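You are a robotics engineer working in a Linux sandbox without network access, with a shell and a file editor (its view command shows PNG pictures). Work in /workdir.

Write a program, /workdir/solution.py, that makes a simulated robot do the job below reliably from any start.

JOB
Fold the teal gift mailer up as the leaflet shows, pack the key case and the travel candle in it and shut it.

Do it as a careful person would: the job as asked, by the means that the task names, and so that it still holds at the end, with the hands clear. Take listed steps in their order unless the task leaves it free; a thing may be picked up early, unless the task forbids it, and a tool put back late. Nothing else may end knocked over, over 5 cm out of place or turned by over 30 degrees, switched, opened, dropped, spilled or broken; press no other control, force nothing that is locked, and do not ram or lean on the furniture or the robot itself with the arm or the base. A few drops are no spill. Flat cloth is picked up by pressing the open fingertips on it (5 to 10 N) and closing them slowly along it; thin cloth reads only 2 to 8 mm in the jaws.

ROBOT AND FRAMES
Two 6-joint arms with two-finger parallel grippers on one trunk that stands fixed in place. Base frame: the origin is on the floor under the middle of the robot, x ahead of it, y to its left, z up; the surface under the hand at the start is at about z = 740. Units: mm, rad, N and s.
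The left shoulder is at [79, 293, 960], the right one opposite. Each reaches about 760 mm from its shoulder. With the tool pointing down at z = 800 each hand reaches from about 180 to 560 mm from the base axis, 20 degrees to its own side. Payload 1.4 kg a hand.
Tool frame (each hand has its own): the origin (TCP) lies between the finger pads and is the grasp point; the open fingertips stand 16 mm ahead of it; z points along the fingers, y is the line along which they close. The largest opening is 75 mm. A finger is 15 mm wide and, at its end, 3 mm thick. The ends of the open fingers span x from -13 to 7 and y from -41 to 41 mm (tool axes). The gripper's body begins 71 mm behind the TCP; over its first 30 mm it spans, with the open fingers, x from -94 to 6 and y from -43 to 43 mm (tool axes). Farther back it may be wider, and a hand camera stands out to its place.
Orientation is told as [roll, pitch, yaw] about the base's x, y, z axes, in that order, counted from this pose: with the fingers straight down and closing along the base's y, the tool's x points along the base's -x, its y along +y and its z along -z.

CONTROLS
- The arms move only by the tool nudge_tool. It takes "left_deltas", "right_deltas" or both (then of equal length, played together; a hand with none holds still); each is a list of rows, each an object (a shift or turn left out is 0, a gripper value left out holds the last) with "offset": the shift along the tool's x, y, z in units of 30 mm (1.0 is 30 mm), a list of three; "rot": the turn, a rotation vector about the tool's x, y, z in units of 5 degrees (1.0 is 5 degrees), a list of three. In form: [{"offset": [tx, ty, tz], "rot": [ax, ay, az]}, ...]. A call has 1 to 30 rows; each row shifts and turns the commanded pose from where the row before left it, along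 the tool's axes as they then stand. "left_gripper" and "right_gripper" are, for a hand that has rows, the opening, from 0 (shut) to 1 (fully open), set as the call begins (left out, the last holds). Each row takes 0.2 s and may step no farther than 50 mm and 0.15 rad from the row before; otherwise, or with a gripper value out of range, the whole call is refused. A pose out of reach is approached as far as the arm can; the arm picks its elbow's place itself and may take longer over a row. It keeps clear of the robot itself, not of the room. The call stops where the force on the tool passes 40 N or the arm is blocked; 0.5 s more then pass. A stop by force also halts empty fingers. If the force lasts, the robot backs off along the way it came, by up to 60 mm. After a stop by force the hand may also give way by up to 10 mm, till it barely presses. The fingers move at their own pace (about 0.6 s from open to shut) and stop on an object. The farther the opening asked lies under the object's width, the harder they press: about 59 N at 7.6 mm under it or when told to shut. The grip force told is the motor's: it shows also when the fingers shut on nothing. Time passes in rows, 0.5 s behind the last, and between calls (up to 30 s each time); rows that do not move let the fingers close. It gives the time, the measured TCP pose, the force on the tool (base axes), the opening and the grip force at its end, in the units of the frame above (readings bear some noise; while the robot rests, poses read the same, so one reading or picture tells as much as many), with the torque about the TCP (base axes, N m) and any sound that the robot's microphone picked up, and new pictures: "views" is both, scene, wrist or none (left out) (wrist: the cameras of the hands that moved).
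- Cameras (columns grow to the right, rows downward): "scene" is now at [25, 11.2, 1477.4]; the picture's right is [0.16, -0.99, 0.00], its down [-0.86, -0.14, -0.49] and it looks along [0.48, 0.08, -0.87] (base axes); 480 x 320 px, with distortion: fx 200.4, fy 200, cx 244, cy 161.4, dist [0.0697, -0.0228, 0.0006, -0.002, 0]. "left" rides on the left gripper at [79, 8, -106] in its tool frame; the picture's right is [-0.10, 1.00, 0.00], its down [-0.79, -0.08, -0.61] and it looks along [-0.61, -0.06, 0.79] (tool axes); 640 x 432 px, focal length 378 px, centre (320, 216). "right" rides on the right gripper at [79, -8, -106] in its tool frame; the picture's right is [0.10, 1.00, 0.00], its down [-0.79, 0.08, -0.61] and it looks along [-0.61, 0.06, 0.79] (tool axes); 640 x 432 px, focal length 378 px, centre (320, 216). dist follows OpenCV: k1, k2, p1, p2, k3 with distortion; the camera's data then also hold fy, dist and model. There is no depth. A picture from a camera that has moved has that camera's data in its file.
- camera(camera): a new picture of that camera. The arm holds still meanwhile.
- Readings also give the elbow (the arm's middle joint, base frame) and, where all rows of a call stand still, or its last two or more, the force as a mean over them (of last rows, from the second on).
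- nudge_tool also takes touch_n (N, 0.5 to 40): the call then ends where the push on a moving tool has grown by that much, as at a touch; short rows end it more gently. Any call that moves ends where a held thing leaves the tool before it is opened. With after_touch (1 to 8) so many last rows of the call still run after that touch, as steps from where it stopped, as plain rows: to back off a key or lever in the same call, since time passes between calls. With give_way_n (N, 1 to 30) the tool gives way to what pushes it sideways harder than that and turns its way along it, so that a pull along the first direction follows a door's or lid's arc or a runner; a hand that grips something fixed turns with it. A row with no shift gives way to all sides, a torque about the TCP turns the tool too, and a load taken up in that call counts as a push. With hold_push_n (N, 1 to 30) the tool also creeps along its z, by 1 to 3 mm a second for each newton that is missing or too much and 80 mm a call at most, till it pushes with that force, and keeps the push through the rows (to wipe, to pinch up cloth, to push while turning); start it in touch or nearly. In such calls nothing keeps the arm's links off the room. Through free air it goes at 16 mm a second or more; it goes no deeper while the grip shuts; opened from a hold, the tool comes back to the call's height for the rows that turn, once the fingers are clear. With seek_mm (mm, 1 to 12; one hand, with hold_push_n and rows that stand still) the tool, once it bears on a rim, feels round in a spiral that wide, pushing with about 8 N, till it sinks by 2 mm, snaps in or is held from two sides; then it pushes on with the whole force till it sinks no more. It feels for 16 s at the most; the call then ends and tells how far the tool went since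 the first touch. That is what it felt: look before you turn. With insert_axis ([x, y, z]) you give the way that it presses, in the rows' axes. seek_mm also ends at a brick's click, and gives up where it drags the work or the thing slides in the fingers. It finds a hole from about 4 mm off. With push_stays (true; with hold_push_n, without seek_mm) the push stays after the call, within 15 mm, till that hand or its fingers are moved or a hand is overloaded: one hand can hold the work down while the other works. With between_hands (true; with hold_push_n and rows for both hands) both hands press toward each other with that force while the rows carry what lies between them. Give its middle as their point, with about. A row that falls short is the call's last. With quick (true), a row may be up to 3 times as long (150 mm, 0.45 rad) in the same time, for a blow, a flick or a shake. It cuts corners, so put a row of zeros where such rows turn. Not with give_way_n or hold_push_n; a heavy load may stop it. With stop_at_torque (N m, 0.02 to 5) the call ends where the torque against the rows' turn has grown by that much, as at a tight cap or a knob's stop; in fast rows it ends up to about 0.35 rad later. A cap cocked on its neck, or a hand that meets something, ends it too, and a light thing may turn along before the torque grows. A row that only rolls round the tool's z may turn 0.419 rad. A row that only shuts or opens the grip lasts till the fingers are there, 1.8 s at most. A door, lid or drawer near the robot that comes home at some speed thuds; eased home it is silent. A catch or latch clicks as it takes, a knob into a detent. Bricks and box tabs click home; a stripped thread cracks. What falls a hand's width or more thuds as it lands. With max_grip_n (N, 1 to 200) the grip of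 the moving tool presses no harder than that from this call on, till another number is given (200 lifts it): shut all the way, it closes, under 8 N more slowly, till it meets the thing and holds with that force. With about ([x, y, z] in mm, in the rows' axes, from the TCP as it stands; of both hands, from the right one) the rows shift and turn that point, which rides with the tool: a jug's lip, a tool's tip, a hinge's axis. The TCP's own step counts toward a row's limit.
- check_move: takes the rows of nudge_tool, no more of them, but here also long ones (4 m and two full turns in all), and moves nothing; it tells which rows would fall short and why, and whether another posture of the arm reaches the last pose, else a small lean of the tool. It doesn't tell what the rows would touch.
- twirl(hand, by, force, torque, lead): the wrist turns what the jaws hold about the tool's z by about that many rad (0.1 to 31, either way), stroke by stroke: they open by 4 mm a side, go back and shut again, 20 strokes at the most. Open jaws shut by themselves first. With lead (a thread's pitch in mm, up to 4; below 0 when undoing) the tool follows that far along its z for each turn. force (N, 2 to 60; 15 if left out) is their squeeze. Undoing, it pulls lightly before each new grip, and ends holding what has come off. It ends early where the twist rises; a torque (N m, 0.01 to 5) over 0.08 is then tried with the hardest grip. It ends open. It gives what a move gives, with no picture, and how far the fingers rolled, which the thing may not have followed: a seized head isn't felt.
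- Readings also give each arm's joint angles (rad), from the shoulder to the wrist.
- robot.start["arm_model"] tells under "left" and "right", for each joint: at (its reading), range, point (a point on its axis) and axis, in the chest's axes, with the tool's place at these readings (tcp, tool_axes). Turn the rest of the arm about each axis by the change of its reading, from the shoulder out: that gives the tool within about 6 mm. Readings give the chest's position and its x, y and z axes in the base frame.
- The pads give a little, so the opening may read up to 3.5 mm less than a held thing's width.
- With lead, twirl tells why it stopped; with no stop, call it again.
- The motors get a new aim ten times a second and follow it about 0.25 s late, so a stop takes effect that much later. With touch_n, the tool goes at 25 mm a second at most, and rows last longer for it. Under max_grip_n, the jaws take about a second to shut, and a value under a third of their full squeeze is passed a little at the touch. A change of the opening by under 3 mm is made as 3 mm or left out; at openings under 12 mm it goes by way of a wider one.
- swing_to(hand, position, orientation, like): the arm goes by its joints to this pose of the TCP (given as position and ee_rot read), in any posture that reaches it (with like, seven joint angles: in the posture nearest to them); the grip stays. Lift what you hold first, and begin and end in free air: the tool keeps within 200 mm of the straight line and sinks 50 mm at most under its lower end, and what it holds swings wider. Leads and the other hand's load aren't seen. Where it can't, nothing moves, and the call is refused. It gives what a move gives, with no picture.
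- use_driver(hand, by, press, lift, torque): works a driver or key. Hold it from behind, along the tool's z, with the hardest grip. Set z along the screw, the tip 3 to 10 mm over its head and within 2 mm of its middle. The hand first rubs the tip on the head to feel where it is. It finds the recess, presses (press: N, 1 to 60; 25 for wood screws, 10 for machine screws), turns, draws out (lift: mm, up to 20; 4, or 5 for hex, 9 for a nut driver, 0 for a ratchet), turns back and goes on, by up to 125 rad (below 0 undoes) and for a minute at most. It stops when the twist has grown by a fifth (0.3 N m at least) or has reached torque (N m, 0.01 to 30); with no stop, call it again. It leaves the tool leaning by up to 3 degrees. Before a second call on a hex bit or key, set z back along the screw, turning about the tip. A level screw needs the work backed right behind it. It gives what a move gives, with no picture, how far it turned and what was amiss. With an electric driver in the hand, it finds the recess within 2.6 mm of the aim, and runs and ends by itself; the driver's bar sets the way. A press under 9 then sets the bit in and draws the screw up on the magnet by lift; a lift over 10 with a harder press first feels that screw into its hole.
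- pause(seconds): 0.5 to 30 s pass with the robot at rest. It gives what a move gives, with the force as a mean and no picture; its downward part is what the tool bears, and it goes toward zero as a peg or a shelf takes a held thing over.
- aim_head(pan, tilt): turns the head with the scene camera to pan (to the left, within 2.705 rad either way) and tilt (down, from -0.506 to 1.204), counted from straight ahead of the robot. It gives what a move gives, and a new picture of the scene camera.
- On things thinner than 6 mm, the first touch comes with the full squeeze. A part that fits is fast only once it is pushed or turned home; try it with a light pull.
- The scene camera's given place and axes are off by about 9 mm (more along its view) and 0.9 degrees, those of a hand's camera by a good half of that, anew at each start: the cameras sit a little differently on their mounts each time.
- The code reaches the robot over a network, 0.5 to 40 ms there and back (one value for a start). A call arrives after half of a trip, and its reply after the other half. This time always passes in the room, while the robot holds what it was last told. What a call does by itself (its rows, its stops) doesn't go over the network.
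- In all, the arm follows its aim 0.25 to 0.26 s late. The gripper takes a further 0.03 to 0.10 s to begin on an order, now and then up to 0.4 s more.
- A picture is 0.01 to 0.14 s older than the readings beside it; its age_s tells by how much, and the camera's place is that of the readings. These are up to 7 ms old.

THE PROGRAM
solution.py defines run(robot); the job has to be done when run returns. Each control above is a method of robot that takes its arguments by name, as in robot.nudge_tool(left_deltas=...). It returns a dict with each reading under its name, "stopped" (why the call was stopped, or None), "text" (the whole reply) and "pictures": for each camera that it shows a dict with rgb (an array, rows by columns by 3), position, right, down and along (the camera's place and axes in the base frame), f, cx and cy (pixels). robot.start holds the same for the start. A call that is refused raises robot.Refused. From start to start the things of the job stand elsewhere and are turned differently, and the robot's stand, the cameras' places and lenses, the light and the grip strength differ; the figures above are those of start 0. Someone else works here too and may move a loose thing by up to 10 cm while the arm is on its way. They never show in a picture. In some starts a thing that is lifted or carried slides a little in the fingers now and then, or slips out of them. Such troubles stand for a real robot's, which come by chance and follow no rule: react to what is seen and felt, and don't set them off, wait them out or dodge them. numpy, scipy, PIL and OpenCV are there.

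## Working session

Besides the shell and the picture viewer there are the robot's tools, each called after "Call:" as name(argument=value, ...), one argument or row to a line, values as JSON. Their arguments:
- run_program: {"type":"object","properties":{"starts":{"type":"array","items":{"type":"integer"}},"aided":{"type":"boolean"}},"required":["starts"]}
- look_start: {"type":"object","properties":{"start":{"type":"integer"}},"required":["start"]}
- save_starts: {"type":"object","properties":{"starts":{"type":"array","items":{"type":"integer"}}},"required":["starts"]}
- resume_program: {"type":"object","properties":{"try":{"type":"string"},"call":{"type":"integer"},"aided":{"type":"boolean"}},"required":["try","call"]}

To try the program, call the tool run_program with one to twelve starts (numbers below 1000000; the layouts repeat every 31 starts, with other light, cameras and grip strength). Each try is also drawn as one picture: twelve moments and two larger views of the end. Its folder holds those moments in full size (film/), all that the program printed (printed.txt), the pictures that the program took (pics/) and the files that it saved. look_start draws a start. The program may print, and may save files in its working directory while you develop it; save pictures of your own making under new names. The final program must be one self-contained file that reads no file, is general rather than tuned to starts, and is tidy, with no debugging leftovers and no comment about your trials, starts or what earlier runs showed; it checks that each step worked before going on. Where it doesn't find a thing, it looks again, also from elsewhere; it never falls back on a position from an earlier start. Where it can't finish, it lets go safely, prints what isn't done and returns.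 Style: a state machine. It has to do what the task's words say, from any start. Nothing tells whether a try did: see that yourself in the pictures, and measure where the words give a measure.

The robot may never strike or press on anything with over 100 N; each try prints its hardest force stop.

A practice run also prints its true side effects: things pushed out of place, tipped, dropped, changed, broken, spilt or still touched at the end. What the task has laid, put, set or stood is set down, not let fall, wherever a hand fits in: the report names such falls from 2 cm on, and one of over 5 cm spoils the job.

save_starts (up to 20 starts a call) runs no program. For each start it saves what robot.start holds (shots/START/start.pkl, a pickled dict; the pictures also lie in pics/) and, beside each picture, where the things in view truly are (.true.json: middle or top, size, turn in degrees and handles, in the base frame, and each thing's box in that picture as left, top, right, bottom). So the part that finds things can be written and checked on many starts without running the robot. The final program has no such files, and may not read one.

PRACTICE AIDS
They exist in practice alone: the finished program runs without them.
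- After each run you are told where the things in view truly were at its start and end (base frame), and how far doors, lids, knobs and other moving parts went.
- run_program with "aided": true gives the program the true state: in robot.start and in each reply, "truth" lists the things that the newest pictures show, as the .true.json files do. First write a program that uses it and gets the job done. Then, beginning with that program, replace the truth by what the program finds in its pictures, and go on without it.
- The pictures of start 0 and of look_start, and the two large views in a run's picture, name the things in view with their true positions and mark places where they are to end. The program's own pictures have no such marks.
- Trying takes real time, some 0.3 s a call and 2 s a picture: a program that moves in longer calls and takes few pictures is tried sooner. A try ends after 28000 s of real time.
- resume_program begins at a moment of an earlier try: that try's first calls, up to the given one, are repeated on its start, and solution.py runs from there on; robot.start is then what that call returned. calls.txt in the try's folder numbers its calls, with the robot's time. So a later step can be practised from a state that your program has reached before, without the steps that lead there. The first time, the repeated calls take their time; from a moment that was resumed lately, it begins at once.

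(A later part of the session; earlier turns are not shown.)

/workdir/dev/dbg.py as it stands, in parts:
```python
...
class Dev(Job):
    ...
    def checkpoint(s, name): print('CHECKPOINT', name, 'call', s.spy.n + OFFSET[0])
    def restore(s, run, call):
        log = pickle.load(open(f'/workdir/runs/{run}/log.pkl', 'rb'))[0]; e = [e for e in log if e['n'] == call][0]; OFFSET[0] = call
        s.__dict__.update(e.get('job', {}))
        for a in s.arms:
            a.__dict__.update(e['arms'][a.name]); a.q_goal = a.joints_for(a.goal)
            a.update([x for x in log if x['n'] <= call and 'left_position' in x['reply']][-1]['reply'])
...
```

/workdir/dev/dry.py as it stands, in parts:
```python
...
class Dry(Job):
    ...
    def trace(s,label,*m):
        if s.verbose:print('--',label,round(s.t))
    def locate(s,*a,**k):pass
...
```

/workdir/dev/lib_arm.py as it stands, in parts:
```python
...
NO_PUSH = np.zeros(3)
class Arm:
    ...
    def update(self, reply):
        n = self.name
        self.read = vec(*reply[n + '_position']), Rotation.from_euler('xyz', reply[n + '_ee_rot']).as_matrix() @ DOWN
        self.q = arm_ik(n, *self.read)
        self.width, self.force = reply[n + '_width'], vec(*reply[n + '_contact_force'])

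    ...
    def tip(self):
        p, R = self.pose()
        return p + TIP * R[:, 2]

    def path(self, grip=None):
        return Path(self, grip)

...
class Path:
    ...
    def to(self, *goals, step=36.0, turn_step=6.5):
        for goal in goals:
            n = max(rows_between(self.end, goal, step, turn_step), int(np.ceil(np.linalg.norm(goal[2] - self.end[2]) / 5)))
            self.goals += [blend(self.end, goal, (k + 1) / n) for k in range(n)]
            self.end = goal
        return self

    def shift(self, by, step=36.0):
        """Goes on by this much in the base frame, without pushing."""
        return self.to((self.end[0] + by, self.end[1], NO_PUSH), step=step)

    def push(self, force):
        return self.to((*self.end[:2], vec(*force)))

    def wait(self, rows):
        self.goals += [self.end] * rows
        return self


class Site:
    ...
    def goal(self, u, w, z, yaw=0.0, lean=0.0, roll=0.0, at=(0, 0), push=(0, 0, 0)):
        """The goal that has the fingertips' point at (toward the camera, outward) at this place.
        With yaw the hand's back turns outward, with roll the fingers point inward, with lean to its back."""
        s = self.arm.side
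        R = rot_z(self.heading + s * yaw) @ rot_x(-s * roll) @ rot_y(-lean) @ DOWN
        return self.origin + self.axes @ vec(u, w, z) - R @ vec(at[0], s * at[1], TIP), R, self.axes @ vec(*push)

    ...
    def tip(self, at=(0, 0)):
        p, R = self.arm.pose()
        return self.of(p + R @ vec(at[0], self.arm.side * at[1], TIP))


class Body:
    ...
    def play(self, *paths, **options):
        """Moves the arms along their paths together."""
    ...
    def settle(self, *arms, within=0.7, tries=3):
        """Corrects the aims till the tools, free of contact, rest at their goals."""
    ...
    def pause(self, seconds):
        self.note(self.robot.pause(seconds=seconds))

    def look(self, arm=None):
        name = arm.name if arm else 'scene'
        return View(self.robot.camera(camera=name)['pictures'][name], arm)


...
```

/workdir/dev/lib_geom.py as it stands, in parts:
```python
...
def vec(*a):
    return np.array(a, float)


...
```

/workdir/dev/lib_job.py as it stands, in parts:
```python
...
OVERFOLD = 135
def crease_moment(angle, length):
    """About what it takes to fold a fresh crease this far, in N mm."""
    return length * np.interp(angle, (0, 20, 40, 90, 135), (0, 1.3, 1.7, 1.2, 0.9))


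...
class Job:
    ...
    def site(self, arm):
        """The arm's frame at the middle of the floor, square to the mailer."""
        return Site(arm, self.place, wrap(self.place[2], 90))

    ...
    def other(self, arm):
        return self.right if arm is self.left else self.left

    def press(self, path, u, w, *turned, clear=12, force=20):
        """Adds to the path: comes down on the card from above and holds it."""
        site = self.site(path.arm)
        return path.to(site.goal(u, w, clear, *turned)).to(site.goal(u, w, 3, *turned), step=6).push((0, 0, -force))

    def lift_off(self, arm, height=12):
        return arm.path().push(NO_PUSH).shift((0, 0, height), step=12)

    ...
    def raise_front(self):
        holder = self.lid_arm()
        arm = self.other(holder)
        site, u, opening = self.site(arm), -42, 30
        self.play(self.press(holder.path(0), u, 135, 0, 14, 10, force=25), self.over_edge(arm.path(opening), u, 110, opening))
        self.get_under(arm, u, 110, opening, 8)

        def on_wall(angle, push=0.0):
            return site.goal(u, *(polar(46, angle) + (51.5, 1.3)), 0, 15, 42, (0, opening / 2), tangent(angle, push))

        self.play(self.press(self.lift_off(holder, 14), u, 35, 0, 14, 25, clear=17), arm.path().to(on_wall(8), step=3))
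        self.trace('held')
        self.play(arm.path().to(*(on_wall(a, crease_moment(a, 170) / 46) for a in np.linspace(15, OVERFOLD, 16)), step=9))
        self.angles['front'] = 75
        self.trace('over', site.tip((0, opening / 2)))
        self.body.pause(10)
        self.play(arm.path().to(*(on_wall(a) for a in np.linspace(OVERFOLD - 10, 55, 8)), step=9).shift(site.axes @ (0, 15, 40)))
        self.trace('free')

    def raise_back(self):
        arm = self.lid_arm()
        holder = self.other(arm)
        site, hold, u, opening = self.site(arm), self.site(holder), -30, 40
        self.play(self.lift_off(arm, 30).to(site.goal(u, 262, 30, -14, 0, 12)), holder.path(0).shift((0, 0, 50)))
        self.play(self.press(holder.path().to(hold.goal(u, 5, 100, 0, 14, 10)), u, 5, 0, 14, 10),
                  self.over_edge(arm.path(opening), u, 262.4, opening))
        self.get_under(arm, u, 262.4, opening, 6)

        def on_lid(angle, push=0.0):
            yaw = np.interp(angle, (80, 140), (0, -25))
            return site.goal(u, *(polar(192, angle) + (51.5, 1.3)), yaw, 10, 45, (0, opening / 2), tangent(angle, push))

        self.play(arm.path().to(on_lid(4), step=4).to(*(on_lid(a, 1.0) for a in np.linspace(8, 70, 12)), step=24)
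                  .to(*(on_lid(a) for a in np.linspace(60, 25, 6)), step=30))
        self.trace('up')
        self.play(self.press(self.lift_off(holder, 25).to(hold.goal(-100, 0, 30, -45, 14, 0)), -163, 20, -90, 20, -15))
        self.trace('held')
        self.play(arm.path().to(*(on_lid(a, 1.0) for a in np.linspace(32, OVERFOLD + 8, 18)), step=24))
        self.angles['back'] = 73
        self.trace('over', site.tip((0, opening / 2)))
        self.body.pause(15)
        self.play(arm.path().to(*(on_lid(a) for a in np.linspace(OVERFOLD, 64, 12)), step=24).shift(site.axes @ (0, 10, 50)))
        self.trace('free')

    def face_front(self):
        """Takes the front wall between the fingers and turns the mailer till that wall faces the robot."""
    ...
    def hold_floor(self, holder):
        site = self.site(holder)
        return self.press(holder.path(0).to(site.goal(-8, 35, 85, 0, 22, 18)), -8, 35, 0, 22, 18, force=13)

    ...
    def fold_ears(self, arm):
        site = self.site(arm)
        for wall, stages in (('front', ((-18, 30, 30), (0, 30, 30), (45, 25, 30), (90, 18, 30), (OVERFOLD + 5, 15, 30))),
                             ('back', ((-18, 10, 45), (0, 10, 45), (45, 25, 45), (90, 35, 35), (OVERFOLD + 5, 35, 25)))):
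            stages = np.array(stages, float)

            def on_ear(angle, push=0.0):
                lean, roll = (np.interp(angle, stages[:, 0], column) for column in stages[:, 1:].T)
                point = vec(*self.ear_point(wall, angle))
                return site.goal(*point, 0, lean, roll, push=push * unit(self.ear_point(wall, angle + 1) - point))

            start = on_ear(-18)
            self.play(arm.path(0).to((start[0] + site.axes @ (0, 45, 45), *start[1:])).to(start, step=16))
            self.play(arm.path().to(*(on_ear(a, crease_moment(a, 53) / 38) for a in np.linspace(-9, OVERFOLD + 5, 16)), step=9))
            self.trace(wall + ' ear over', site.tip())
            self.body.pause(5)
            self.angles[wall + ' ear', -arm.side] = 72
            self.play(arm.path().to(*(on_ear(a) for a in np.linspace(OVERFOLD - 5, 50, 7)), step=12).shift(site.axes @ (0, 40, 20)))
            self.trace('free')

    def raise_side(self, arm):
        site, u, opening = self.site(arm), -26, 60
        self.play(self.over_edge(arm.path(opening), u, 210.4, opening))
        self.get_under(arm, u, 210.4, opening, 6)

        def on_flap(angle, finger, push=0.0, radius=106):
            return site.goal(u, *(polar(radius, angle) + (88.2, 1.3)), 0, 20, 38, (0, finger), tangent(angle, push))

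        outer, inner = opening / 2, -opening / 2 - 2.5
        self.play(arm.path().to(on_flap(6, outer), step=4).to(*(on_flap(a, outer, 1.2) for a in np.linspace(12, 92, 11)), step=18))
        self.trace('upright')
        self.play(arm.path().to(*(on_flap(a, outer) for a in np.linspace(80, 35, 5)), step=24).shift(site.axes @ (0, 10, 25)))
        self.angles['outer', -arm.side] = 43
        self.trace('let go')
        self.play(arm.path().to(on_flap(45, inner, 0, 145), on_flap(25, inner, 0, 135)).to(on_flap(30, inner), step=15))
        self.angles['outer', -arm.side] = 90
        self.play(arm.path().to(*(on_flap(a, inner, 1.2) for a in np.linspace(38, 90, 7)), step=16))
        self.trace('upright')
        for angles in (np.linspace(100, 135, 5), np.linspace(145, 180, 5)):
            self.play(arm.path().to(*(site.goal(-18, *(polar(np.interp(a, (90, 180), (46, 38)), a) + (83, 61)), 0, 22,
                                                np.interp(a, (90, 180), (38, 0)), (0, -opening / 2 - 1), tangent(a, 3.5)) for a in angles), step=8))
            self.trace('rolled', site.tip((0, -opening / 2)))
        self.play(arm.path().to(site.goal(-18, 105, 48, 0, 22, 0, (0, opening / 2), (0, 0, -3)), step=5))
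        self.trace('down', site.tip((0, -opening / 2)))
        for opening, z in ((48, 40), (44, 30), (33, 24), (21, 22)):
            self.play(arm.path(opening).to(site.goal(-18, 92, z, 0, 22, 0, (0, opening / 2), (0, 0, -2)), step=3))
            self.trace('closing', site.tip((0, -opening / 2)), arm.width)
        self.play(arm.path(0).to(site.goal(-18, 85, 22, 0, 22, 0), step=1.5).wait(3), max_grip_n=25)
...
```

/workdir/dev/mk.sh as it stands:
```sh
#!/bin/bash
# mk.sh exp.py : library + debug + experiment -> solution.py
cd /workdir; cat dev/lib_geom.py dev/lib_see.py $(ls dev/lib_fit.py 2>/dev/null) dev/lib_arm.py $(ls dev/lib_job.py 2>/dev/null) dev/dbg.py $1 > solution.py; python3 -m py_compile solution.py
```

View /workdir/v/a.png

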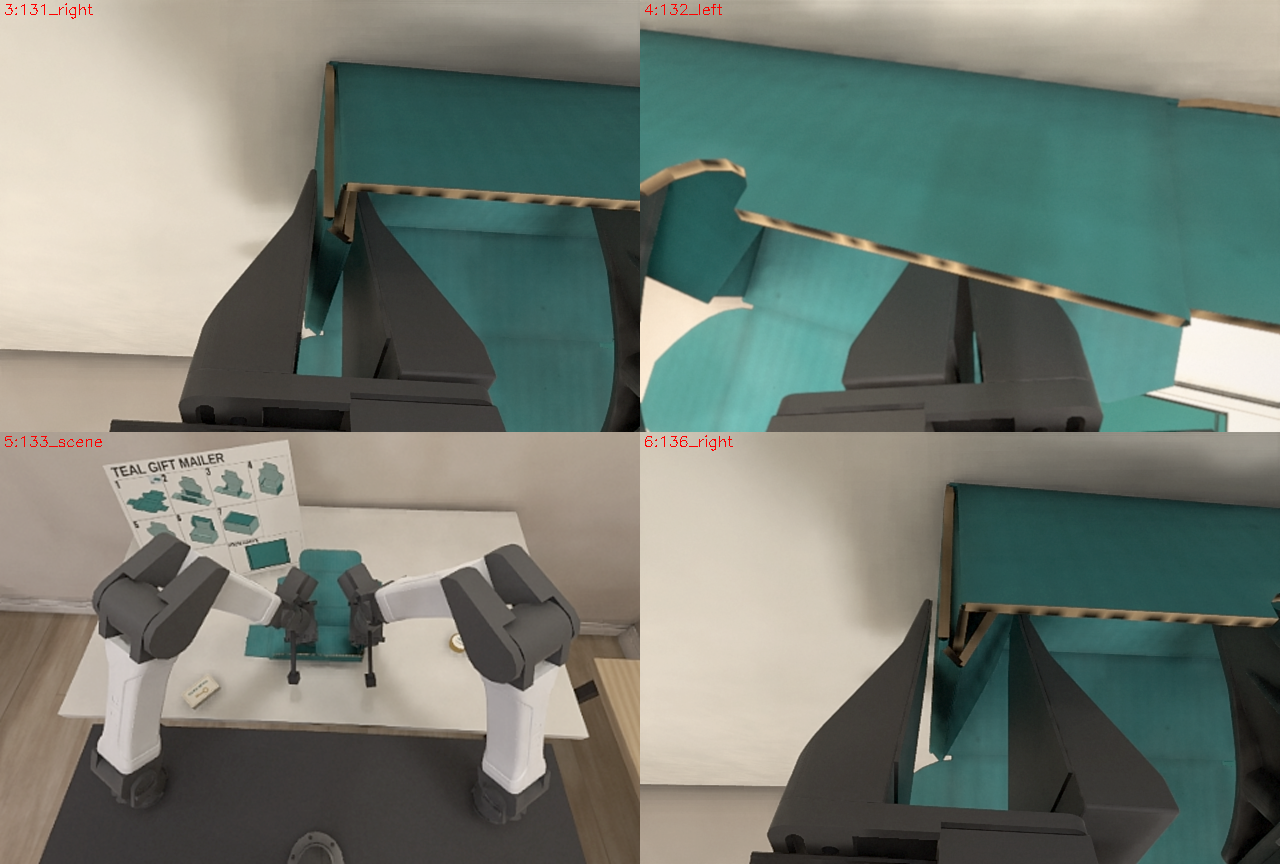

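```bash
cd /workdir
python3 - <<'E'
p='/workdir/dev/lib_job.py';s=open(p).read()
s=s.replace("self.site(arm), -42, 30","self.site(arm), -42, 22").replace("u, 35, 0, 14, 25, clear=17)","u, 42, 0, 14, 25, clear=17)")
s=s.replace("np.linspace(15, OVERFOLD, 16)","np.linspace(15, 155, 18)").replace("self.body.pause(10)","self.body.pause(12)").replace("np.linspace(OVERFOLD - 10, 55, 8)","np.linspace(145, 65, 8)")
s=s.replace("np.linspace(32, OVERFOLD + 8, 18)","np.linspace(32, 160, 21)").replace("self.body.pause(15)","self.body.pause(20)").replace("np.linspace(OVERFOLD, 64, 12)","np.linspace(152, 72, 12)")
s=s.replace("self.angles['front'] = 75","self.angles['front'] = 86").replace("self.angles['back'] = 73","self.angles['back'] = 84")
open(p,'w').write(s)
E
cat > /tmp/t.py <<'E'
exec(open('/workdir/dev/dry.py').read())
j=Dry((445,5,9));j.raise_front()
tr=j.trace
def t(l,*a):
    tr(l)
    if l=='held': j.angles.update(back=146,lid=10)
    if l=='over': j.angles.update(back=84,lid=0)
j.trace=t
j.raise_back();j.face_front()
E
python3 /tmp/t.py
cat > dev/x.py <<'E'
def experiment(j):
    j.restore('034_start29', 31); j.bias = vec(3.6, 0.5, 0.2); j.locate()
    j.raise_front(); j.locate(); j.checkpoint('front')
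    j.raise_back(); j.locate(); j.checkpoint('back')
    j.face_front(); j.locate(); j.checkpoint('turned')
    j.play(j.hold_floor(j.left)); j.body.look()
    j.fold_ears(j.right); j.body.look(j.right); j.locate(); j.checkpoint('ears')
    j.raise_side(j.right); j.checkpoint('squeezed'); arm = j.right; site = j.site(arm)
    j.body.look(j.right)
    for f in (8, 16):
        j.play(arm.path().push((0, 0, -f)).wait(3)); j.trace('pressed', f, site.tip(), arm.width)
    j.body.look(j.right)
    j.play(arm.path().push(NO_PUSH))
    j.play(j.right.path(30).wait(5), max_grip_n=200); j.trace('released'); j.body.look(j.right); j.locate()
E
dev/mk.sh dev/x.py
```

```text
   n=13 L | R
   n=38 R
-- under 12
   n=17 L | R
-- held 16
   n=18 R | HANDS 27@17 wr 247
-- over 20
   n=17 R fr:fing -8@0 | HANDS 29@0 wr 251
-- free 36
   n=14 L | R
   n=14 R fr:rail -4@9 | L
   n=38 L
-- under 51
   n=22 L | HANDS 69@14 wr 306
-- up 56
   n=29 R fr:rail -4@0
-- held 62
   n=21 L tu:tip -4@20 | HANDS 32@20 wr 244
-- over 67
   n=26 L tu:tip -3@18 | HANDS 39@0 wr 246
-- free 92
   n=21 R | HANDS 44@11 wr 346
   n=17 L
   n=8 L fr:fing -5@3
-- pinched 103
   n=18 L fr:fing -1@0 ba:fing -4@17 li:body -20@17 tu:wrist -30@17 beL:fing 3@16 wL:body -20@17
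   n=6 L
-- turned 109
```

```bash
cd /workdir; sed -i 's/hold.goal(u, 5, 100, 0, 14, 10)), u, 5, 0, 14, 10)/hold.goal(u, -6, 100, 0, 14, 5)), u, -6, 0, 14, 5)/; s/self.lift_off(holder, 25).to(hold.goal(-100, 0, 30, -45, 14, 0)), -163, 20, -90, 20, -15)/self.lift_off(holder, 65).to(hold.goal(-120, 0, 70, -45, 14, 0), hold.goal(-163, 15, 60, -90, 20, -15)), -166, 15, -90, 20, -17)/' dev/lib_job.py; python3 /tmp/t.py | sed -n '9,20p'; dev/mk.sh dev/x.py
```

```text
-- free 36
   n=14 L | R
   n=15 R | L
   n=38 L
-- under 51
   n=22 L | HANDS 50@14 wr 282
-- up 56
   n=33 R WRISTX 214
-- held 64
   n=21 L tu:tip -4@20 | HANDS 40@20 wr 253
-- over 68
   n=26 L tu:tip -3@18 | HANDS 41@0 wr 255
```

Call:
resume_program(
  try="runs/034_start29",
  call=31,
  aided=true,
)

```text
start 29: the program ran to its end; ended at 236 s after 68 calls; force stops 0; side effects: gift is still touched; gift lid is still touched; picture: runs/046_start29/film.png
truly, at the start (base frame, mm): teal gift mailer middle [440.0, 5.0, 741.0], turned 9.0 degrees; key case middle [272.0, 291.0, 748.0], turned 137.0 degrees; teal gift mailer inside top [440.0, 9.0, 743.0], turned 9.0 degrees; travel candle middle [431.0, -344.0, 749.0], turned -137.0 degrees; teal gift mailer left lid wing middle [318.0, 149.0, 741.0], turned to 0.0 degrees (shut 90.0, open 0.0); teal gift mailer lid middle [416.0, 164.0, 741.0], turned to -0.0 degrees (shut 90.0, open 0.0); teal gift mailer left front ear middle [346.0, -90.0, 741.0], turned to -0.0 degrees (shut 90.0, open 0.0); teal gift mailer tuck flap middle [404.0, 238.0, 741.0], turned to -0.0 degrees (shut 90.0, open 0.0); teal gift mailer left back ear middle [322.0, 67.0, 741.0], turned to 0.0 degrees (shut 90.0, open 0.0); teal gift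 mailer back wall middle [428.0, 85.0, 741.0], turned to -0.0 degrees (shut 90.0, open 0.0); teal gift mailer front wall middle [452.0, -75.0, 741.0], turned to 0.0 degrees (shut 90.0, open 0.0); teal gift mailer left outer wall middle [324.0, -13.0, 741.0], turned to -0.0 degrees (shut 90.0, open 0.0); teal gift mailer left wall top middle [291.0, -18.0, 741.0], turned to -0.0 degrees (shut 90.0, open 0.0); teal gift mailer right lid wing middle [513.0, 179.0, 741.0], turned to 0.0 degrees (shut 90.0, open 0.0); teal gift mailer left inner wall middle [259.0, -23.0, 741.0], turned to -0.0 degrees (shut 90.0, open 0.0); teal gift mailer right back ear middle [534.0, 100.0, 741.0], turned to 0.0 degrees (shut 90.0, open 0.0)
truly, at the end (base frame, mm): teal gift mailer middle [451.0, 32.0, 741.0], turned 4.0 degrees; key case middle [272.0, 291.0, 748.0], turned 137.0 degrees; teal gift mailer inside top [451.0, 36.0, 743.0], turned 4.0 degrees; teal gift mailer back wall middle [446.0, 102.0, 765.0], turned to 51.7 degrees (shut 90.0, open 0.0); teal gift mailer front wall middle [457.0, -48.0, 746.0], turned to 8.6 degrees (shut 90.0, open 0.0); teal gift mailer left front ear middle [350.0, -55.0, 746.0], turned to 0.0 degrees (shut 90.0, open 0.0); teal gift mailer left back ear middle [339.0, 93.0, 763.0], turned to -1.2 degrees (shut 90.0, open 0.0); teal gift mailer lid middle [443.0, 140.0, 833.0], turned to 14.3 degrees (shut 90.0, open 0.0); teal gift mailer left outer wall middle [334.0, 23.0, 742.0], turned to 0.2 degrees (shut 90.0, open 0.0); teal gift mailer right back ear middle [553.0, 109.0, 763.0], turned to -1.2 degrees (shut 90.0, open 0.0); teal gift mailer left lid wing middle [345.0, 133.0, 834.0], turned to 0.3 degrees (shut 90.0, open 0.0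); teal gift mailer right outer wall middle [569.0, 41.0, 742.0], turned to 0.0 degrees (shut 90.0, open 0.0); teal gift mailer right front ear middle [564.0, -39.0, 746.0], turned to 0.0 degrees (shut 90.0, open 0.0); teal gift mailer left wall top middle [301.0, 21.0, 742.0], turned to -0.5 degrees (shut 90.0, open 0.0); teal gift mailer right lid wing middle [542.0, 148.0, 834.0], turned to 0.1 degrees (shut 90.0, open 0.0); teal gift mailer right wall top middle [602.0, 43.0, 742.0], turned to -0.0 degrees (shut 90.0, open 0.0)
truly, parts that move: teal gift mailer left lid wing turns from 90 (shut) to 0 (open) degrees: 0 at the start, 0 to 0.3 on the way, 0.3 at the end; teal gift mailer lid turns from 90 (shut) to 0 (open) degrees: -0 at the start, -1.6 to 32.4 on the way, 14.3 at the end; teal gift mailer left front ear turns from 90 (shut) to 0 (open) degrees: -0 at the start, -0.1 to -0 on the way, 0 at the end; teal gift mailer tuck flap turns from 90 (shut) to 0 (open) degrees: -0 at the start, -0 to 2.6 on the way, 1.2 at the end; teal gift mailer left back ear turns from 90 (shut) to 0 (open) degrees: 0 at the start, -4.7 to 0.6 on the way, -1.2 at the end; teal gift mailer back wall turns from 90 (shut) to 0 (open) degrees: -0 at the start, -0 to 137.9 on the way, 51.7 at the end; teal gift mailer front wall turns from 90 (shut) to 0 (open) degrees: 0 at the start, 0 to 42.4 on the way, 8.6 at the end; teal gift mailer left outer wall turns from 90 (shut) to 0 (open) degrees: -0 at the start, -0 to 2.3 on the way, 0.2 at the end
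38 60s under [-42.5 100.1  14.3] fr=2 ba=3 li=3 | [440.    5.7   9. ] 7
39 64s held fr=5 ba=4 | [440.2   5.2   8.8] 4
40 68s over [-47.9  39.5   2.9] fr=42 ba=9 oL=2 oR=2 | [440.2   5.8   8.9] 9
42 84s free fr=21 ba=6 | [440.6   5.    8.9] 
CHECKPOINT front call 43
50 102s under [-32.7 248.8  17.9] fr=21 ba=8 | [441.    4.4   8.9] 
51 108s up fr=21 ba=25 | [441.    4.4   8.9] 
53 115s held fr=21 ba=25 | [440.8   3.9   9. ] 
54 120s over [ -31.9 -124.3   68. ] fr=21 ba=138 li=32 tu=3 beL=-3 | [440.8   3.9   9. ] 
56 146s free fr=21 ba=82 li=17 | [441.   4.   9.] 
CHECKPOINT back call 57
60 157s pinched 6.9 fr=21 ba=82 li=17 | [441.    4.2   8.9] 
62 163s turned fr=21 ba=73 li=15 | [447.4  17.4  -0.9] 
CHECKPOINT turned call 63
67 175s front ear over [-55.   55.9  30.6] fr=21 ba=50 li=14 | [447.4  18.4  -0.9] 
69 183s free fr=21 ba=50 li=14 | [447.4  18.4  -0.9] 
71 189s back ear over [35.1 92.6 11.3] fr=15 ba=52 li=14 | [451.2  32.    3.9] 
73 197s free fr=22 ba=52 li=14 | [451.   32.4   4.2] 
CHECKPOINT ears call 75
79 209s under [-27.1 196.2  15.6] fr=22 ba=52 li=14 | [451.2  32.4   4.1] 
80 212s upright fr=22 ba=52 li=14 | [451.2  32.4   4.1] 
81 214s let go fr=22 ba=52 li=14 | [451.2  32.4   4.1] 
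83 219s upright fr=22 ba=52 li=14 | [451.2  32.4   4.1] 
84 220s rolled [-25.5  46.   84. ] fr=22 ba=52 li=14 | [451.2  32.4   4.1] 
85 222s rolled [-27.7  51.8  46.8] fr=22 ba=52 li=14 | [451.2  32.4   4.1] 
86 223s down [-27.2  49.8  37.1] fr=22 ba=52 li=14 | [451.2  32.4   4.1] 
87 224s closing [-24.3  48.2  32. ] 47.7 fr=22 ba=52 li=14 | [451.2  32.4   4.1] 
88 226s closing [-23.8  50.9  23. ] 43.8 fr=22 ba=52 li=14 | [451.2  32.4   4.1] 
89 227s closing [-24.1  60.   18.3] 32.7 fr=17 ba=52 li=14 | [451.2  32.2   4.1] 
90 228s closing [-22.7  69.9  15.5] 20.7 fr=14 ba=52 li=14 | [451.2  32.2   4.1] 
91 230s squeezed [-18.6  83.2  21.4] 0.0 fr=17 ba=52 li=14 | [451.2  32.2   4.1] 
CHECKPOINT squeezed call 91
93 231s pressed 8 [-27.6  88.3  15.2] 0.0 fr=16 ba=52 li=14 | [451.2  32.2   4.1] 
94 233s pressed 16 [-33.3  91.1   3.2] 0.0 ba=52 li=14 | [451.2  32.2   4.1] 
97 236s released fr=9 ba=52 li=14 | [451.2  32.2   4.1]
```

```bash
cd /workdir
python3 - <<'E'
p='/workdir/dev/lib_job.py';s=open(p).read()
a=s.index("        self.play(self.press(self.lift_off(holder, 14), u, 42");b=s.index("        self.angles['front'] = 86")
s=s[:a]+'''        def sweep(start, end):
            return arm.path().to(*(on_wall(a, crease_moment(a, 170) / 46) for a in np.arange(start, end + 1, 8)), step=9)

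        self.play(self.press(self.lift_off(holder, 17), u, -8, 0, 14, 25, clear=20), arm.path().to(on_wall(8), step=3))
        self.trace('held')
        self.play(sweep(14, 78).to(on_wall(55), on_wall(28), step=12))
        self.trace('half')
        self.play(self.press(self.lift_off(holder, 8), u, 33, 0, 14, 25))
        self.play(sweep(38, 142))
'''+s[b:]
s=s.replace("self.body.pause(12)","self.body.pause(20)").replace("np.linspace(145, 65, 8)","np.linspace(135, 65, 8)")
s=s.replace("np.linspace(32, 160, 21)","np.linspace(32, 146, 19)").replace("np.linspace(152, 72, 12)","np.linspace(138, 72, 11)")
s=s.replace("self.angles['front'] = 86","self.angles['front'] = 83").replace("self.angles['back'] = 84","self.angles['back'] = 81").replace("'back ear', -arm.side] = 72","'back ear', -arm.side] = 84").replace("-arm.side] = 72","-arm.side] = 84")
open(p,'w').write(s)
E
cat > /tmp/t.py <<'E'
exec(open('/workdir/dev/dry.py').read())
j=Dry((445,5,9));j.raise_front();j.verbose=False;j.raise_back();j.verbose=True;j.face_front();j.angles['lid']=2
j.play(j.hold_floor(j.left));j.fold_ears(j.right);j.raise_side(j.right)
E
python3 /tmp/t.py
cat > dev/x.py <<'E'
def experiment(j):
    j.restore('034_start29', 31); j.bias = vec(3.6, 0.5, 0.2); j.locate()
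    j.raise_front(); j.locate(); j.checkpoint('front')
    if j.angles['front'] < 70: return
    j.raise_back(); j.locate(); j.checkpoint('back')
    j.face_front(); j.locate(); j.checkpoint('turned'); j.trace('')
E
dev/mk.sh dev/x.py
```

```text
   n=13 L | R
   n=38 R
-- under 12
   n=18 L | R | HANDS 50@11 wr 285
-- held 16
   n=13 R | HANDS 22@8 wr 249
-- half 19
   n=13 L | HANDS 48@0 wr 279
   n=15 R | HANDS 25@14 wr 243
-- over 26
   n=10 R fr:fing -3@0 | HANDS 25@0 wr 247
-- free 48
   n=21 R WRISTX 219 | HANDS 44@11 wr 346
   n=17 L
   n=8 L fr:fing -5@1
-- pinched 114
   n=18 L fr:fing 2@0 ba:fing -1@17 li:body -17@17 tu:wrist -20@17 beL:fing 3@16 wL:body -18@17
   n=6 L
-- turned 120
   n=22 L li:rail 6@18 wL:rail 5@18
   n=12 R feR:tip 0@11
   n=16 R feR:fing -5@4 wR:rail 6@12 | HANDS 47@15 wr 244
-- front ear over 132
   n=9 R feR:fing -8@1 wR:rail 6@2 | HANDS 49@0 wr 249
-- free 139
   n=8 R low 22 beR:tip -1@7
   n=16 R li:rail 1@15 feR:fing -7@14 beR:tip -3@1 wR:rail -2@15 | HANDS 43@15 wr 224
-- back ear over 145
   n=9 R li:rail 4@0 feR:fing -7@0 beR:fing -5@0 wR:rail 2@0 | HANDS 48@0 wr 235
-- free 152
   n=10 R
   n=38 R
-- under 163
   n=14 R | HANDS 47@13 wr 283
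-- upright 166
   n=6 R | HANDS 59@0 wr 303
-- let go 168
   n=7 R
   n=13 R iR:tip -0@12
-- upright 173
   n=6 R iR:tip -3@0 | HANDS 56@5 wr 247
-- rolled 175
   n=5 R iR:rail -6@4 | HANDS 38@4 wr 181
-- rolled 176
   n=3 R iR:rail -8@0 | HANDS 35@2 wr 176
-- down 177
   n=4 R oR:tip 2@3 tR:tip 2@3 iR:body -12@3 feR:tip 1@3 | HANDS 33@3 wr 167
-- closing 179
   n=4 R oR:tip 1@0 tR:tip 1@0 iR:body -20@3 feR:tip -1@0 | HANDS 36@0 wr 166
-- closing 180
   n=3 R oR:tip -1@0 tR:tip -1@0 iR:body -21@1 feR:tip -3@0 | HANDS 40@0 wr 168
-- closing 181
   n=3 R oR:tip -2@0 tR:tip -2@0 iR:body -21@2 feR:tip -3@0 | HANDS 46@0 wr 172
-- closing 182
   n=6 R oR:fing -7@0 tR:fing -7@0 iR:body -21@0 feR:fing -6@0 | HANDS 51@0 wr 177
-- squeezed 184
```

Call:
resume_program(
  try="runs/034_start29",
  call=31,
  aided=true,
)

```text
start 29: the program ran to its end; ended at 173 s after 34 calls; force stops 0; side effects: none; picture: runs/047_start29/film.png
truly, at the start (base frame, mm): teal gift mailer middle [440.0, 5.0, 741.0], turned 9.0 degrees; key case middle [272.0, 291.0, 748.0], turned 137.0 degrees; teal gift mailer inside top [440.0, 9.0, 743.0], turned 9.0 degrees; travel candle middle [431.0, -344.0, 749.0], turned -137.0 degrees; teal gift mailer left lid wing middle [318.0, 149.0, 741.0], turned to 0.0 degrees (shut 90.0, open 0.0); teal gift mailer lid middle [416.0, 164.0, 741.0], turned to -0.0 degrees (shut 90.0, open 0.0); teal gift mailer left front ear middle [346.0, -90.0, 741.0], turned to -0.0 degrees (shut 90.0, open 0.0); teal gift mailer tuck flap middle [404.0, 238.0, 741.0], turned to -0.0 degrees (shut 90.0, open 0.0); teal gift mailer left back ear middle [322.0, 67.0, 741.0], turned to 0.0 degrees (shut 90.0, open 0.0); teal gift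 mailer back wall middle [428.0, 85.0, 741.0], turned to -0.0 degrees (shut 90.0, open 0.0); teal gift mailer front wall middle [452.0, -75.0, 741.0], turned to 0.0 degrees (shut 90.0, open 0.0); teal gift mailer left outer wall middle [324.0, -13.0, 741.0], turned to -0.0 degrees (shut 90.0, open 0.0); teal gift mailer left wall top middle [291.0, -18.0, 741.0], turned to -0.0 degrees (shut 90.0, open 0.0); teal gift mailer right lid wing middle [513.0, 179.0, 741.0], turned to 0.0 degrees (shut 90.0, open 0.0); teal gift mailer left inner wall middle [259.0, -23.0, 741.0], turned to -0.0 degrees (shut 90.0, open 0.0); teal gift mailer right back ear middle [534.0, 100.0, 741.0], turned to 0.0 degrees (shut 90.0, open 0.0)
truly, at the end (base frame, mm): teal gift mailer middle [417.0, 1.0, 741.0], turned -90.0 degrees; key case middle [272.0, 291.0, 748.0], turned 137.0 degrees; teal gift mailer inside top [421.0, 1.0, 743.0], turned -90.0 degrees; travel candle middle [431.0, -344.0, 749.0], turned -137.0 degrees; teal gift mailer front wall middle [361.0, 1.0, 770.0], turned to 82.8 degrees (shut 90.0, open 0.0); teal gift mailer left front ear middle [361.0, 109.0, 769.0], turned to -1.0 degrees (shut 90.0, open 0.0); teal gift mailer lid middle [493.0, 1.0, 848.0], turned to 0.9 degrees (shut 90.0, open 0.0); teal gift mailer left lid wing middle [493.0, 100.0, 848.0], turned to 0.3 degrees (shut 90.0, open 0.0); teal gift mailer back wall middle [475.0, 1.0, 770.0], turned to 76.4 degrees (shut 90.0, open 0.0); teal gift mailer left outer wall middle [416.0, 119.0, 742.0], turned to 0.0 degrees (shut 90.0, open 0.0); teal gift mailer left back ear middle [475.0, 109.0, 769.0], turned to -1.2 degrees (shut 90.0, open 0.0); teal gift mailer tuck flap middle [509.0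, 1.0, 922.0], turned to 1.4 degrees (shut 90.0, open 0.0); teal gift mailer left wall top middle [416.0, 152.0, 742.0], turned to -0.4 degrees (shut 90.0, open 0.0); teal gift mailer right front ear middle [361.0, -106.0, 769.0], turned to -1.0 degrees (shut 90.0, open 0.0); teal gift mailer right lid wing middle [493.0, -97.0, 848.0], turned to 0.0 degrees (shut 90.0, open 0.0); teal gift mailer left inner wall middle [416.0, 184.0, 742.0], turned to 0.4 degrees (shut 90.0, open 0.0)
truly, parts that move: teal gift mailer left lid wing turns from 90 (shut) to 0 (open) degrees: 0 at the start, 0 to 0.3 on the way, 0.3 at the end; teal gift mailer lid turns from 90 (shut) to 0 (open) degrees: -0 at the start, -0 to 13.9 on the way, 0.9 at the end; teal gift mailer left front ear turns from 90 (shut) to 0 (open) degrees: -0 at the start, -8.6 to -0 on the way, -1 at the end; teal gift mailer tuck flap turns from 90 (shut) to 0 (open) degrees: -0 at the start, -0 to 2.3 on the way, 1.4 at the end; teal gift mailer left back ear turns from 90 (shut) to 0 (open) degrees: 0 at the start, -4.4 to 0.1 on the way, -1.2 at the end; teal gift mailer back wall turns from 90 (shut) to 0 (open) degrees: -0 at the start, -0 to 137.7 on the way, 76.4 at the end; teal gift mailer front wall turns from 90 (shut) to 0 (open) degrees: 0 at the start, 0 to 139 on the way, 82.8 at the end; teal gift mailer left outer wall turns from 90 (shut) to 0 (open) degrees: -0 at the start, -0 to 0.3 on the way, 0 at the end
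38 60s under [-43.  100.7  14.1] fr=2 ba=3 li=3 | [440.    5.7   9. ] 6
39 64s held fr=13 | [440.4   4.8   8.7] 
40 68s half fr=35 | [440.4   4.8   8.7] 
42 74s over [-42.8  21.9  31.8] fr=137 feL=-4 feR=-4 | [440.4   4.6   8.7] 
44 97s free fr=83 | [440.4   4.8   8.7] 
CHECKPOINT front call 45
52 115s under [-32.4 255.9  13.8] fr=83 ba=4 li=3 | [440.4   4.8   8.7] 
53 120s up fr=83 ba=26 li=2 tu=2 | [440.4   4.8   8.7] 
55 128s held fr=83 ba=26 tu=2 | [440.3   4.    8.6] 
56 132s over [ -28.  -104.4  109.9] fr=83 ba=136 li=14 tu=2 | [440.3   4.    8.6] 
58 156s free fr=83 ba=80 | [440.3   4.    8.6] 
CHECKPOINT back call 59
62 167s pinched 10.2 fr=83 ba=79 | [439.8   8.8   8.2] 
64 173s turned fr=83 ba=76 | [416.6   1.2 -89.8] 
CHECKPOINT turned call 65
65 173s  fr=83 ba=76 | [416.6   1.2 -89.8]
```

```bash
cd /workdir
cat > dev/x.py <<'E'
def experiment(j):
    j.restore('044_start29', 90); arm = j.right; site = j.site(arm)
    j.play(arm.path(21).to(site.goal(-8, 92, 22, 0, 22, 0, (0, 10.5), (0, 0, -2)), step=3)); j.trace('21', arm.width)
    j.play(arm.path(16).to(site.goal(-8, 84, 4, 0, 26, 0, (0, 0), (0, 0, -4)), step=3)); j.trace('low', site.tip(), arm.width)
    for f in (10, 20):
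        j.play(arm.path().push((0, 0, -f)).wait(2)); j.trace('pressed', f, site.tip(), arm.width)
    j.body.look(j.right)
    j.play(arm.path(0).wait(8), max_grip_n=25); j.trace('squeezed', site.tip(), arm.width)
    j.play(arm.path(0).wait(5), max_grip_n=60); j.trace('squeezed', site.tip(), arm.width)
    j.body.look(j.right)
    j.play(arm.path().push(NO_PUSH))
    j.play(j.right.path(30).wait(5), max_grip_n=200); j.trace('released'); j.body.look(j.right); j.locate()
E
dev/mk.sh dev/x.py
```

```text
(no output)
```

Call:
resume_program(
  try="runs/044_start29",
  call=90,
  aided=true,
)

```text
start 29: the program ran to its end; ended at 231 s after 13 calls; force stops 0; side effects: gift is still touched; gift right side is still touched; gift right inner is still touched; picture: runs/048_start29/film.png
truly, at the start (base frame, mm): teal gift mailer middle [440.0, 5.0, 741.0], turned 9.0 degrees; key case middle [272.0, 291.0, 748.0], turned 137.0 degrees; teal gift mailer inside top [440.0, 9.0, 743.0], turned 9.0 degrees; travel candle middle [431.0, -344.0, 749.0], turned -137.0 degrees; teal gift mailer left lid wing middle [318.0, 149.0, 741.0], turned to 0.0 degrees (shut 90.0, open 0.0); teal gift mailer lid middle [416.0, 164.0, 741.0], turned to -0.0 degrees (shut 90.0, open 0.0); teal gift mailer left front ear middle [346.0, -90.0, 741.0], turned to -0.0 degrees (shut 90.0, open 0.0); teal gift mailer tuck flap middle [404.0, 238.0, 741.0], turned to -0.0 degrees (shut 90.0, open 0.0); teal gift mailer left back ear middle [322.0, 67.0, 741.0], turned to 0.0 degrees (shut 90.0, open 0.0); teal gift mailer back wall middle [428.0, 85.0, 741.0], turned to -0.0 degrees (shut 90.0, open 0.0); teal gift mailer front wall middle [452.0, -75.0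, 741.0], turned to 0.0 degrees (shut 90.0, open 0.0); teal gift mailer left outer wall middle [324.0, -13.0, 741.0], turned to -0.0 degrees (shut 90.0, open 0.0); teal gift mailer left wall top middle [291.0, -18.0, 741.0], turned to -0.0 degrees (shut 90.0, open 0.0); teal gift mailer right lid wing middle [513.0, 179.0, 741.0], turned to 0.0 degrees (shut 90.0, open 0.0); teal gift mailer left inner wall middle [259.0, -23.0, 741.0], turned to -0.0 degrees (shut 90.0, open 0.0); teal gift mailer right back ear middle [534.0, 100.0, 741.0], turned to 0.0 degrees (shut 90.0, open 0.0)
truly, at the end (base frame, mm): teal gift mailer middle [431.0, -12.0, 741.0], turned -89.0 degrees; key case middle [272.0, 291.0, 748.0], turned 137.0 degrees; teal gift mailer inside top [435.0, -12.0, 743.0], turned -89.0 degrees; travel candle middle [431.0, -344.0, 749.0], turned -137.0 degrees; teal gift mailer right front ear middle [397.0, -98.0, 774.0], turned to 89.4 degrees (shut 90.0, open 0.0); teal gift mailer right outer wall middle [432.0, -101.0, 771.0], turned to 89.8 degrees (shut 90.0, open 0.0); teal gift mailer right inner wall middle [432.0, -86.0, 779.0], turned to 117.2 degrees (shut 90.0, open 0.0); teal gift mailer right wall top middle [432.0, -99.0, 803.0], turned to 40.5 degrees (shut 90.0, open 0.0); teal gift mailer front wall middle [374.0, -13.0, 770.0], turned to 78.1 degrees (shut 90.0, open 0.0); teal gift mailer right back ear middle [474.0, -97.0, 776.0], turned to 89.4 degrees (shut 90.0, open 0.0); teal gift mailer left front ear middle [372.0, 94.0, 769.0], turned to -0.1 degrees (shut 90.0, open 0.0); teal gift mailer left outer wall middle [430.0, 106.0, 742.0], turned to 0.1 degrees (shut 90.0, open 0.0); teal gift mailer back wall middle [494.0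, -12.0, 769.0], turned to 66.9 degrees (shut 90.0, open 0.0); teal gift mailer left back ear middle [493.0, 96.0, 767.0], turned to -1.3 degrees (shut 90.0, open 0.0); teal gift mailer left wall top middle [429.0, 138.0, 742.0], turned to -0.5 degrees (shut 90.0, open 0.0); teal gift mailer left inner wall middle [429.0, 170.0, 742.0], turned to 0.5 degrees (shut 90.0, open 0.0)
truly, parts that move: teal gift mailer left lid wing turns from 90 (shut) to 0 (open) degrees: 0 at the start, 0 to 0 on the way, 0 at the end; teal gift mailer lid turns from 90 (shut) to 0 (open) degrees: -0 at the start, -0 to -0 on the way, -0 at the end; teal gift mailer left front ear turns from 90 (shut) to 0 (open) degrees: -0 at the start, -0.1 to -0 on the way, -0.1 at the end; teal gift mailer tuck flap turns from 90 (shut) to 0 (open) degrees: -0 at the start, -0 to -0 on the way, -0 at the end; teal gift mailer left back ear turns from 90 (shut) to 0 (open) degrees: 0 at the start, -1.3 to 0 on the way, -1.3 at the end; teal gift mailer back wall turns from 90 (shut) to 0 (open) degrees: -0 at the start, -0 to 68.8 on the way, 66.9 at the end; teal gift mailer front wall turns from 90 (shut) to 0 (open) degrees: 0 at the start, 0 to 78.1 on the way, 78.1 at the end; teal gift mailer left outer wall turns from 90 (shut) to 0 (open) degrees: -0 at the start, -0 to 0.1 on the way, 0.1 at the end
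92 219s 21 22.2 fr=77 ba=68 oR=89 tR=50 iR=110 feR=89 beR=89 | [425.2  -3.  -88.8] 
93 221s low [-5.2 80.2 17.8] 17.7 fr=77 ba=68 oR=90 tR=47 iR=121 feR=90 beR=90 | [429.2  -1.  -88.8] 
94 222s pressed 10 [-5.3 80.3 11.3] 17.7 fr=77 ba=68 oR=90 tR=48 iR=121 feR=90 beR=90 | [429.2  -1.  -88.8] 
95 223s pressed 20 [-9.  83.1  2.1] 17.4 fr=78 ba=68 oR=90 tR=48 iR=122 feR=90 beR=90 | [429.2  -1.6 -88.7] 
97 226s squeezed [-9.1 83.2  2.1] 16.2 fr=78 ba=67 oR=90 tR=49 iR=122 feR=90 beR=90 | [429.2  -1.6 -88.7] 
98 227s squeezed [-9.2 85.3  2. ] 9.3 fr=78 ba=67 oR=90 tR=55 iR=123 feR=90 beR=90 | [429.2  -1.6 -88.7] 
101 231s released fr=78 ba=67 oR=90 tR=40 iR=117 feR=89 beR=89 | [431.2 -12.4 -89.3]
```

```bash
cd /workdir
python3 - <<'E'
p='/workdir/dev/lib_job.py';s=open(p).read()
s=s.replace('''    def raise_side(self, arm):
        site, u, opening = self.site(arm), -26, 60
''','''    def hold_ears(self, holder):
        """Presses on the top edges of two folded ears, which draws the front and back wall upright."""
        site = self.site(holder)
        self.play(self.lift_off(holder, 80))
        self.play(holder.path(34).to(site.goal(-6, 90, 85, -90, 20, -10), site.goal(-4, 88, 64, -90, 20, -10)))
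        self.body.settle(holder)
        self.play(holder.path().to(site.goal(-4, 88, 48, -90, 20, -10), step=4).push((0, 0, -18)))
        self.angles.update(front=91, back=91)
        self.trace('ears held', site.tip())

    def raise_side(self, arm):
        site, u, opening = self.site(arm), -26, 60
''')
s=s.replace('''        self.trace('let go')
''','''        self.trace('let go')
        self.hold_ears(self.other(arm))
''')
open(p,'w').write(s)
E
cat > /tmp/t.py <<'E'
exec(open('/workdir/dev/dry.py').read())
j=Dry((420,0,-90));j.angles.update(front=83,back=78,lid=2);j.verbose=False
j.play(j.hold_floor(j.right));j.fold_ears(j.left);j.verbose=True;j.play(j.lift_off(j.right,80).shift((0,-100,0)));j.play(j.hold_floor(j.left));j.verbose=False;j.fold_ears(j.right);j.verbose=True;j.raise_side(j.right)
E
python3 /tmp/t.py
```

```text
   n=13 R wR:rail 8@0
   n=13 L feL:rail -8@9 wL:rail 8@9
   n=10 R
   n=38 R
-- under 74
   n=14 R | HANDS 47@13 wr 283
-- upright 77
   n=6 R | HANDS 59@0 wr 303
-- let go 79
   n=10 L feL:rail -8@0 wL:rail 8@0
   n=16 L feL:tip 4@15
   n=8 L feL:tip -3@3 beL:tip -2@3
-- ears held 87
   n=7 R
   n=13 R iR:tip -0@12
-- upright 92
   n=6 R tu:rail -2@5 iR:tip -3@0 | HANDS 49@5 wr 252
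-- rolled 94
   n=5 R li:rail -1@3 tu:rail -2@0 iR:rail -6@4 wR:rail 1@4 | HANDS 26@4 wr 185
-- rolled 95
   n=3 R li:rail -0@2 tu:rail 2@0 iR:rail -8@0 wR:rail -1@0 | HANDS 26@2 wr 184
-- down 96
   n=4 R li:rail -0@0 tu:rail 6@0 oR:tip 2@3 tR:tip 2@3 iR:body -12@3 feR:tip 1@3 wR:rail -0@0 | HANDS 25@3 wr 177
-- closing 98
   n=4 R li:rail 0@2 oR:tip 1@0 tR:tip 1@0 iR:body -20@3 feR:tip -0@0 wR:rail -0@0 | HANDS 26@0 wr 177
-- closing 99
   n=3 R fr:fing 7@2 li:rail 0@2 oR:tip -1@0 tR:tip -1@0 iR:body -21@1 feR:tip -2@0 wR:rail 0@0 | HANDS 28@0 wr 181
-- closing 100
   n=3 R fr:fing 6@2 li:rail 1@2 oR:tip -2@0 tR:tip -2@0 iR:body -21@2 feR:tip -3@0 wR:rail 0@0 | HANDS 30@0 wr 188
-- closing 101
   n=6 R fr:fing 6@0 li:rail 1@0 oR:fing -7@0 tR:fing -7@0 iR:body -21@0 feR:fing -6@0 wR:rail 1@0 | HANDS 32@0 wr 193
-- squeezed 103
```

```bash
cd /workdir; python3 - <<'E'
p='/workdir/dev/lib_job.py';s=open(p).read()
s=s.replace("site.goal(-8, 35, 85, 0, 22, 18)), -8, 35, 0, 22, 18, force=13)","site.goal(-8, 24, 85, 0, 24, 10)), -8, 24, 0, 24, 10, force=14)")
s=s.replace(", -90, 20, -10)",", -90, 33, -10)")
a=s.index("    def raise_side(");t=s[a:]
t=t.replace("site.goal(-18,","site.goal(-20,").replace(", 0, 22,",", 0, 30,").replace("np.linspace(12, 92, 11)","np.linspace(12, 84, 10)").replace("np.linspace(80, 35, 5)","np.linspace(72, 32, 5)").replace("0, 20, 38, (0, finger)","0, 25, 38, (0, finger)")
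s=s[:a]+t
open(p,'w').write(s)
E
sed -i 's/j.verbose=False;j.fold_ears(j.right);j.verbose=True;/j.fold_ears(j.right);/' /tmp/t.py; python3 /tmp/t.py | cut -c1-150
```

```text
   n=13 R
   n=14 L feL:rail 7@10 beL:tip 7@2
   n=8 R feR:tip 0@7
   n=16 R feR:fing -5@4 | HANDS 32@15 wr 208
-- front ear over 43
   n=9 R feR:fing -8@1 | HANDS 36@0 wr 213
-- free 50
   n=8 R low 21 beR:tip -2@7
   n=16 R low 22 li:rail 5@15 feR:fing -5@14 beR:tip -4@0 wR:rail 2@15 | HANDS 27@15 wr 188
-- back ear over 56
   n=9 R feR:fing -5@0 beR:fing -4@0 wR:rail 5@0 | HANDS 32@0 wr 199
-- free 63
   n=10 R
   n=38 R
-- under 74
   n=13 R | HANDS 40@12 wr 259
-- upright 78
   n=6 R | HANDS 50@0 wr 278
-- let go 79
   n=10 L feL:rail 7@0
   n=16 L feL:tip 4@15
   n=8 L feL:tip -3@3 beL:tip -2@3
-- ears held 88
   n=7 R
   n=13 R iR:tip -1@12
-- upright 92
   n=6 R iR:tip -3@0
-- rolled 94
   n=5 R iR:rail -5@4 | HANDS 49@4 wr 230
-- rolled 96
   n=3 R iR:rail -8@1 | HANDS 46@2 wr 228
-- down 97
   n=4 R fr:tip 6@3 oR:tip 2@3 tR:tip 2@3 iR:body -10@3 feR:tip 2@3 | HANDS 43@3 wr 221
-- closing 98
   n=4 R fr:fing 1@3 oR:tip 1@0 tR:tip 1@0 iR:body -18@3 feR:tip 0@0 | HANDS 42@0 wr 221
-- closing 99
   n=3 R fr:fing -2@2 oR:tip -1@0 tR:tip -1@0 iR:body -21@1 feR:tip -2@0 | HANDS 44@0 wr 225
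-- closing 100
   n=3 R fr:fing -3@2 oR:tip -2@0 tR:tip -2@0 iR:body -21@1 feR:tip -2@0 | HANDS 51@0 wr 231
-- closing 102
   n=6 R fr:fing -3@0 oR:fing -7@0 tR:fing -7@0 iR:body -20@0 feR:fing -5@0 | HANDS 56@0 wr 236
-- squeezed 103
```

```bash
cd /workdir; python3 - <<'E'
p='/workdir/dev/lib_job.py';s=open(p).read()
s=s.replace("site.goal(-20,","site.goal(-11,").replace("(90, 18, 30), (OVERFOLD + 5, 15, 30)","(90, 20, 35), (OVERFOLD + 5, 18, 38)").replace("(90, 35, 35), (OVERFOLD + 5, 35, 25)","(90, 35, 38), (OVERFOLD + 5, 37, 35)")
open(p,'w').write(s)
E
python3 /tmp/t.py | cut -c1-150 | grep -E "HANDS|li:|wR:|fr:"
cat > dev/x.py <<'E'
def experiment(j):
    j.restore('047_start29', 65)
    j.play(j.hold_floor(j.right)); j.body.look()
    j.fold_ears(j.left)
    j.play(j.lift_off(j.right, 80).shift((0, -110, 0)), j.left.path().shift((0, 0, 70)))
    j.play(j.hold_floor(j.left)); j.body.look()
    j.fold_ears(j.right); j.locate(); j.checkpoint('ears')
    j.raise_side(j.right); j.checkpoint('squeezed'); arm = j.right; site = j.site(arm)
    j.body.look(j.right); j.body.look(j.left)
    j.play(arm.path().push((0, 0, -10)).wait(3)); j.trace('pressed', site.tip(), arm.width)
    j.play(arm.path(0).wait(5), max_grip_n=60); j.trace('squeezed', site.tip(), arm.width)
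    j.body.look(j.right)
    j.play(arm.path().push(NO_PUSH))
    j.play(j.right.path(30).wait(5), max_grip_n=200); j.trace('released'); j.body.look(j.right); j.locate()
E
dev/mk.sh dev/x.py
```

```text
   n=16 R fr:rail 5@15 feR:fing -5@4 | HANDS 41@15 wr 230
   n=9 R feR:fing -9@0 | HANDS 42@0 wr 233
   n=16 R low 22 feR:fing -7@15 beR:tip -4@0 wR:rail 5@15 | HANDS 31@15 wr 214
   n=9 R feR:fing -6@0 beR:fing -5@0 wR:rail 7@0 | HANDS 35@0 wr 221
   n=13 R | HANDS 40@12 wr 259
   n=6 R | HANDS 50@0 wr 278
   n=5 R li:rail 5@4 tu:rail 3@0 iR:rail -8@4 | HANDS 48@4 wr 228
   n=3 R li:rail 4@1 tu:rail 5@0 iR:rail -8@1 wR:rail 4@1 | HANDS 46@1 wr 227
   n=4 R li:rail 4@1 tu:fing 7@0 oR:tip 2@3 tR:tip 2@3 iR:body -14@3 feR:tip 1@3 wR:rail 4@0 | HANDS 43@3 wr 220
   n=4 R li:rail 4@0 oR:tip 1@0 tR:tip 1@0 iR:body -21@2 feR:tip -0@0 beR:tip 7@3 wR:rail 5@1 | HANDS 43@1 wr 220
   n=3 R fr:fing 6@2 li:rail 5@1 oR:tip -1@0 tR:tip -1@0 iR:body -21@2 feR:tip -3@0 beR:tip 6@2 wR:rail 5@2 | HANDS 44@0 wr 224
   n=3 R fr:fing 5@2 li:rail 5@1 oR:tip -2@0 tR:tip -2@0 iR:body -21@1 feR:tip -3@0 beR:tip 6@2 wR:rail 5@1 | HANDS 51@0 wr 230
   n=6 R fr:fing 5@0 li:rail 5@0 oR:fing -7@0 tR:fing -7@0 iR:body -21@0 feR:fing -6@0 beR:tip 6@0 wR:rail 5@0 | HANDS 57@0 wr 235
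```

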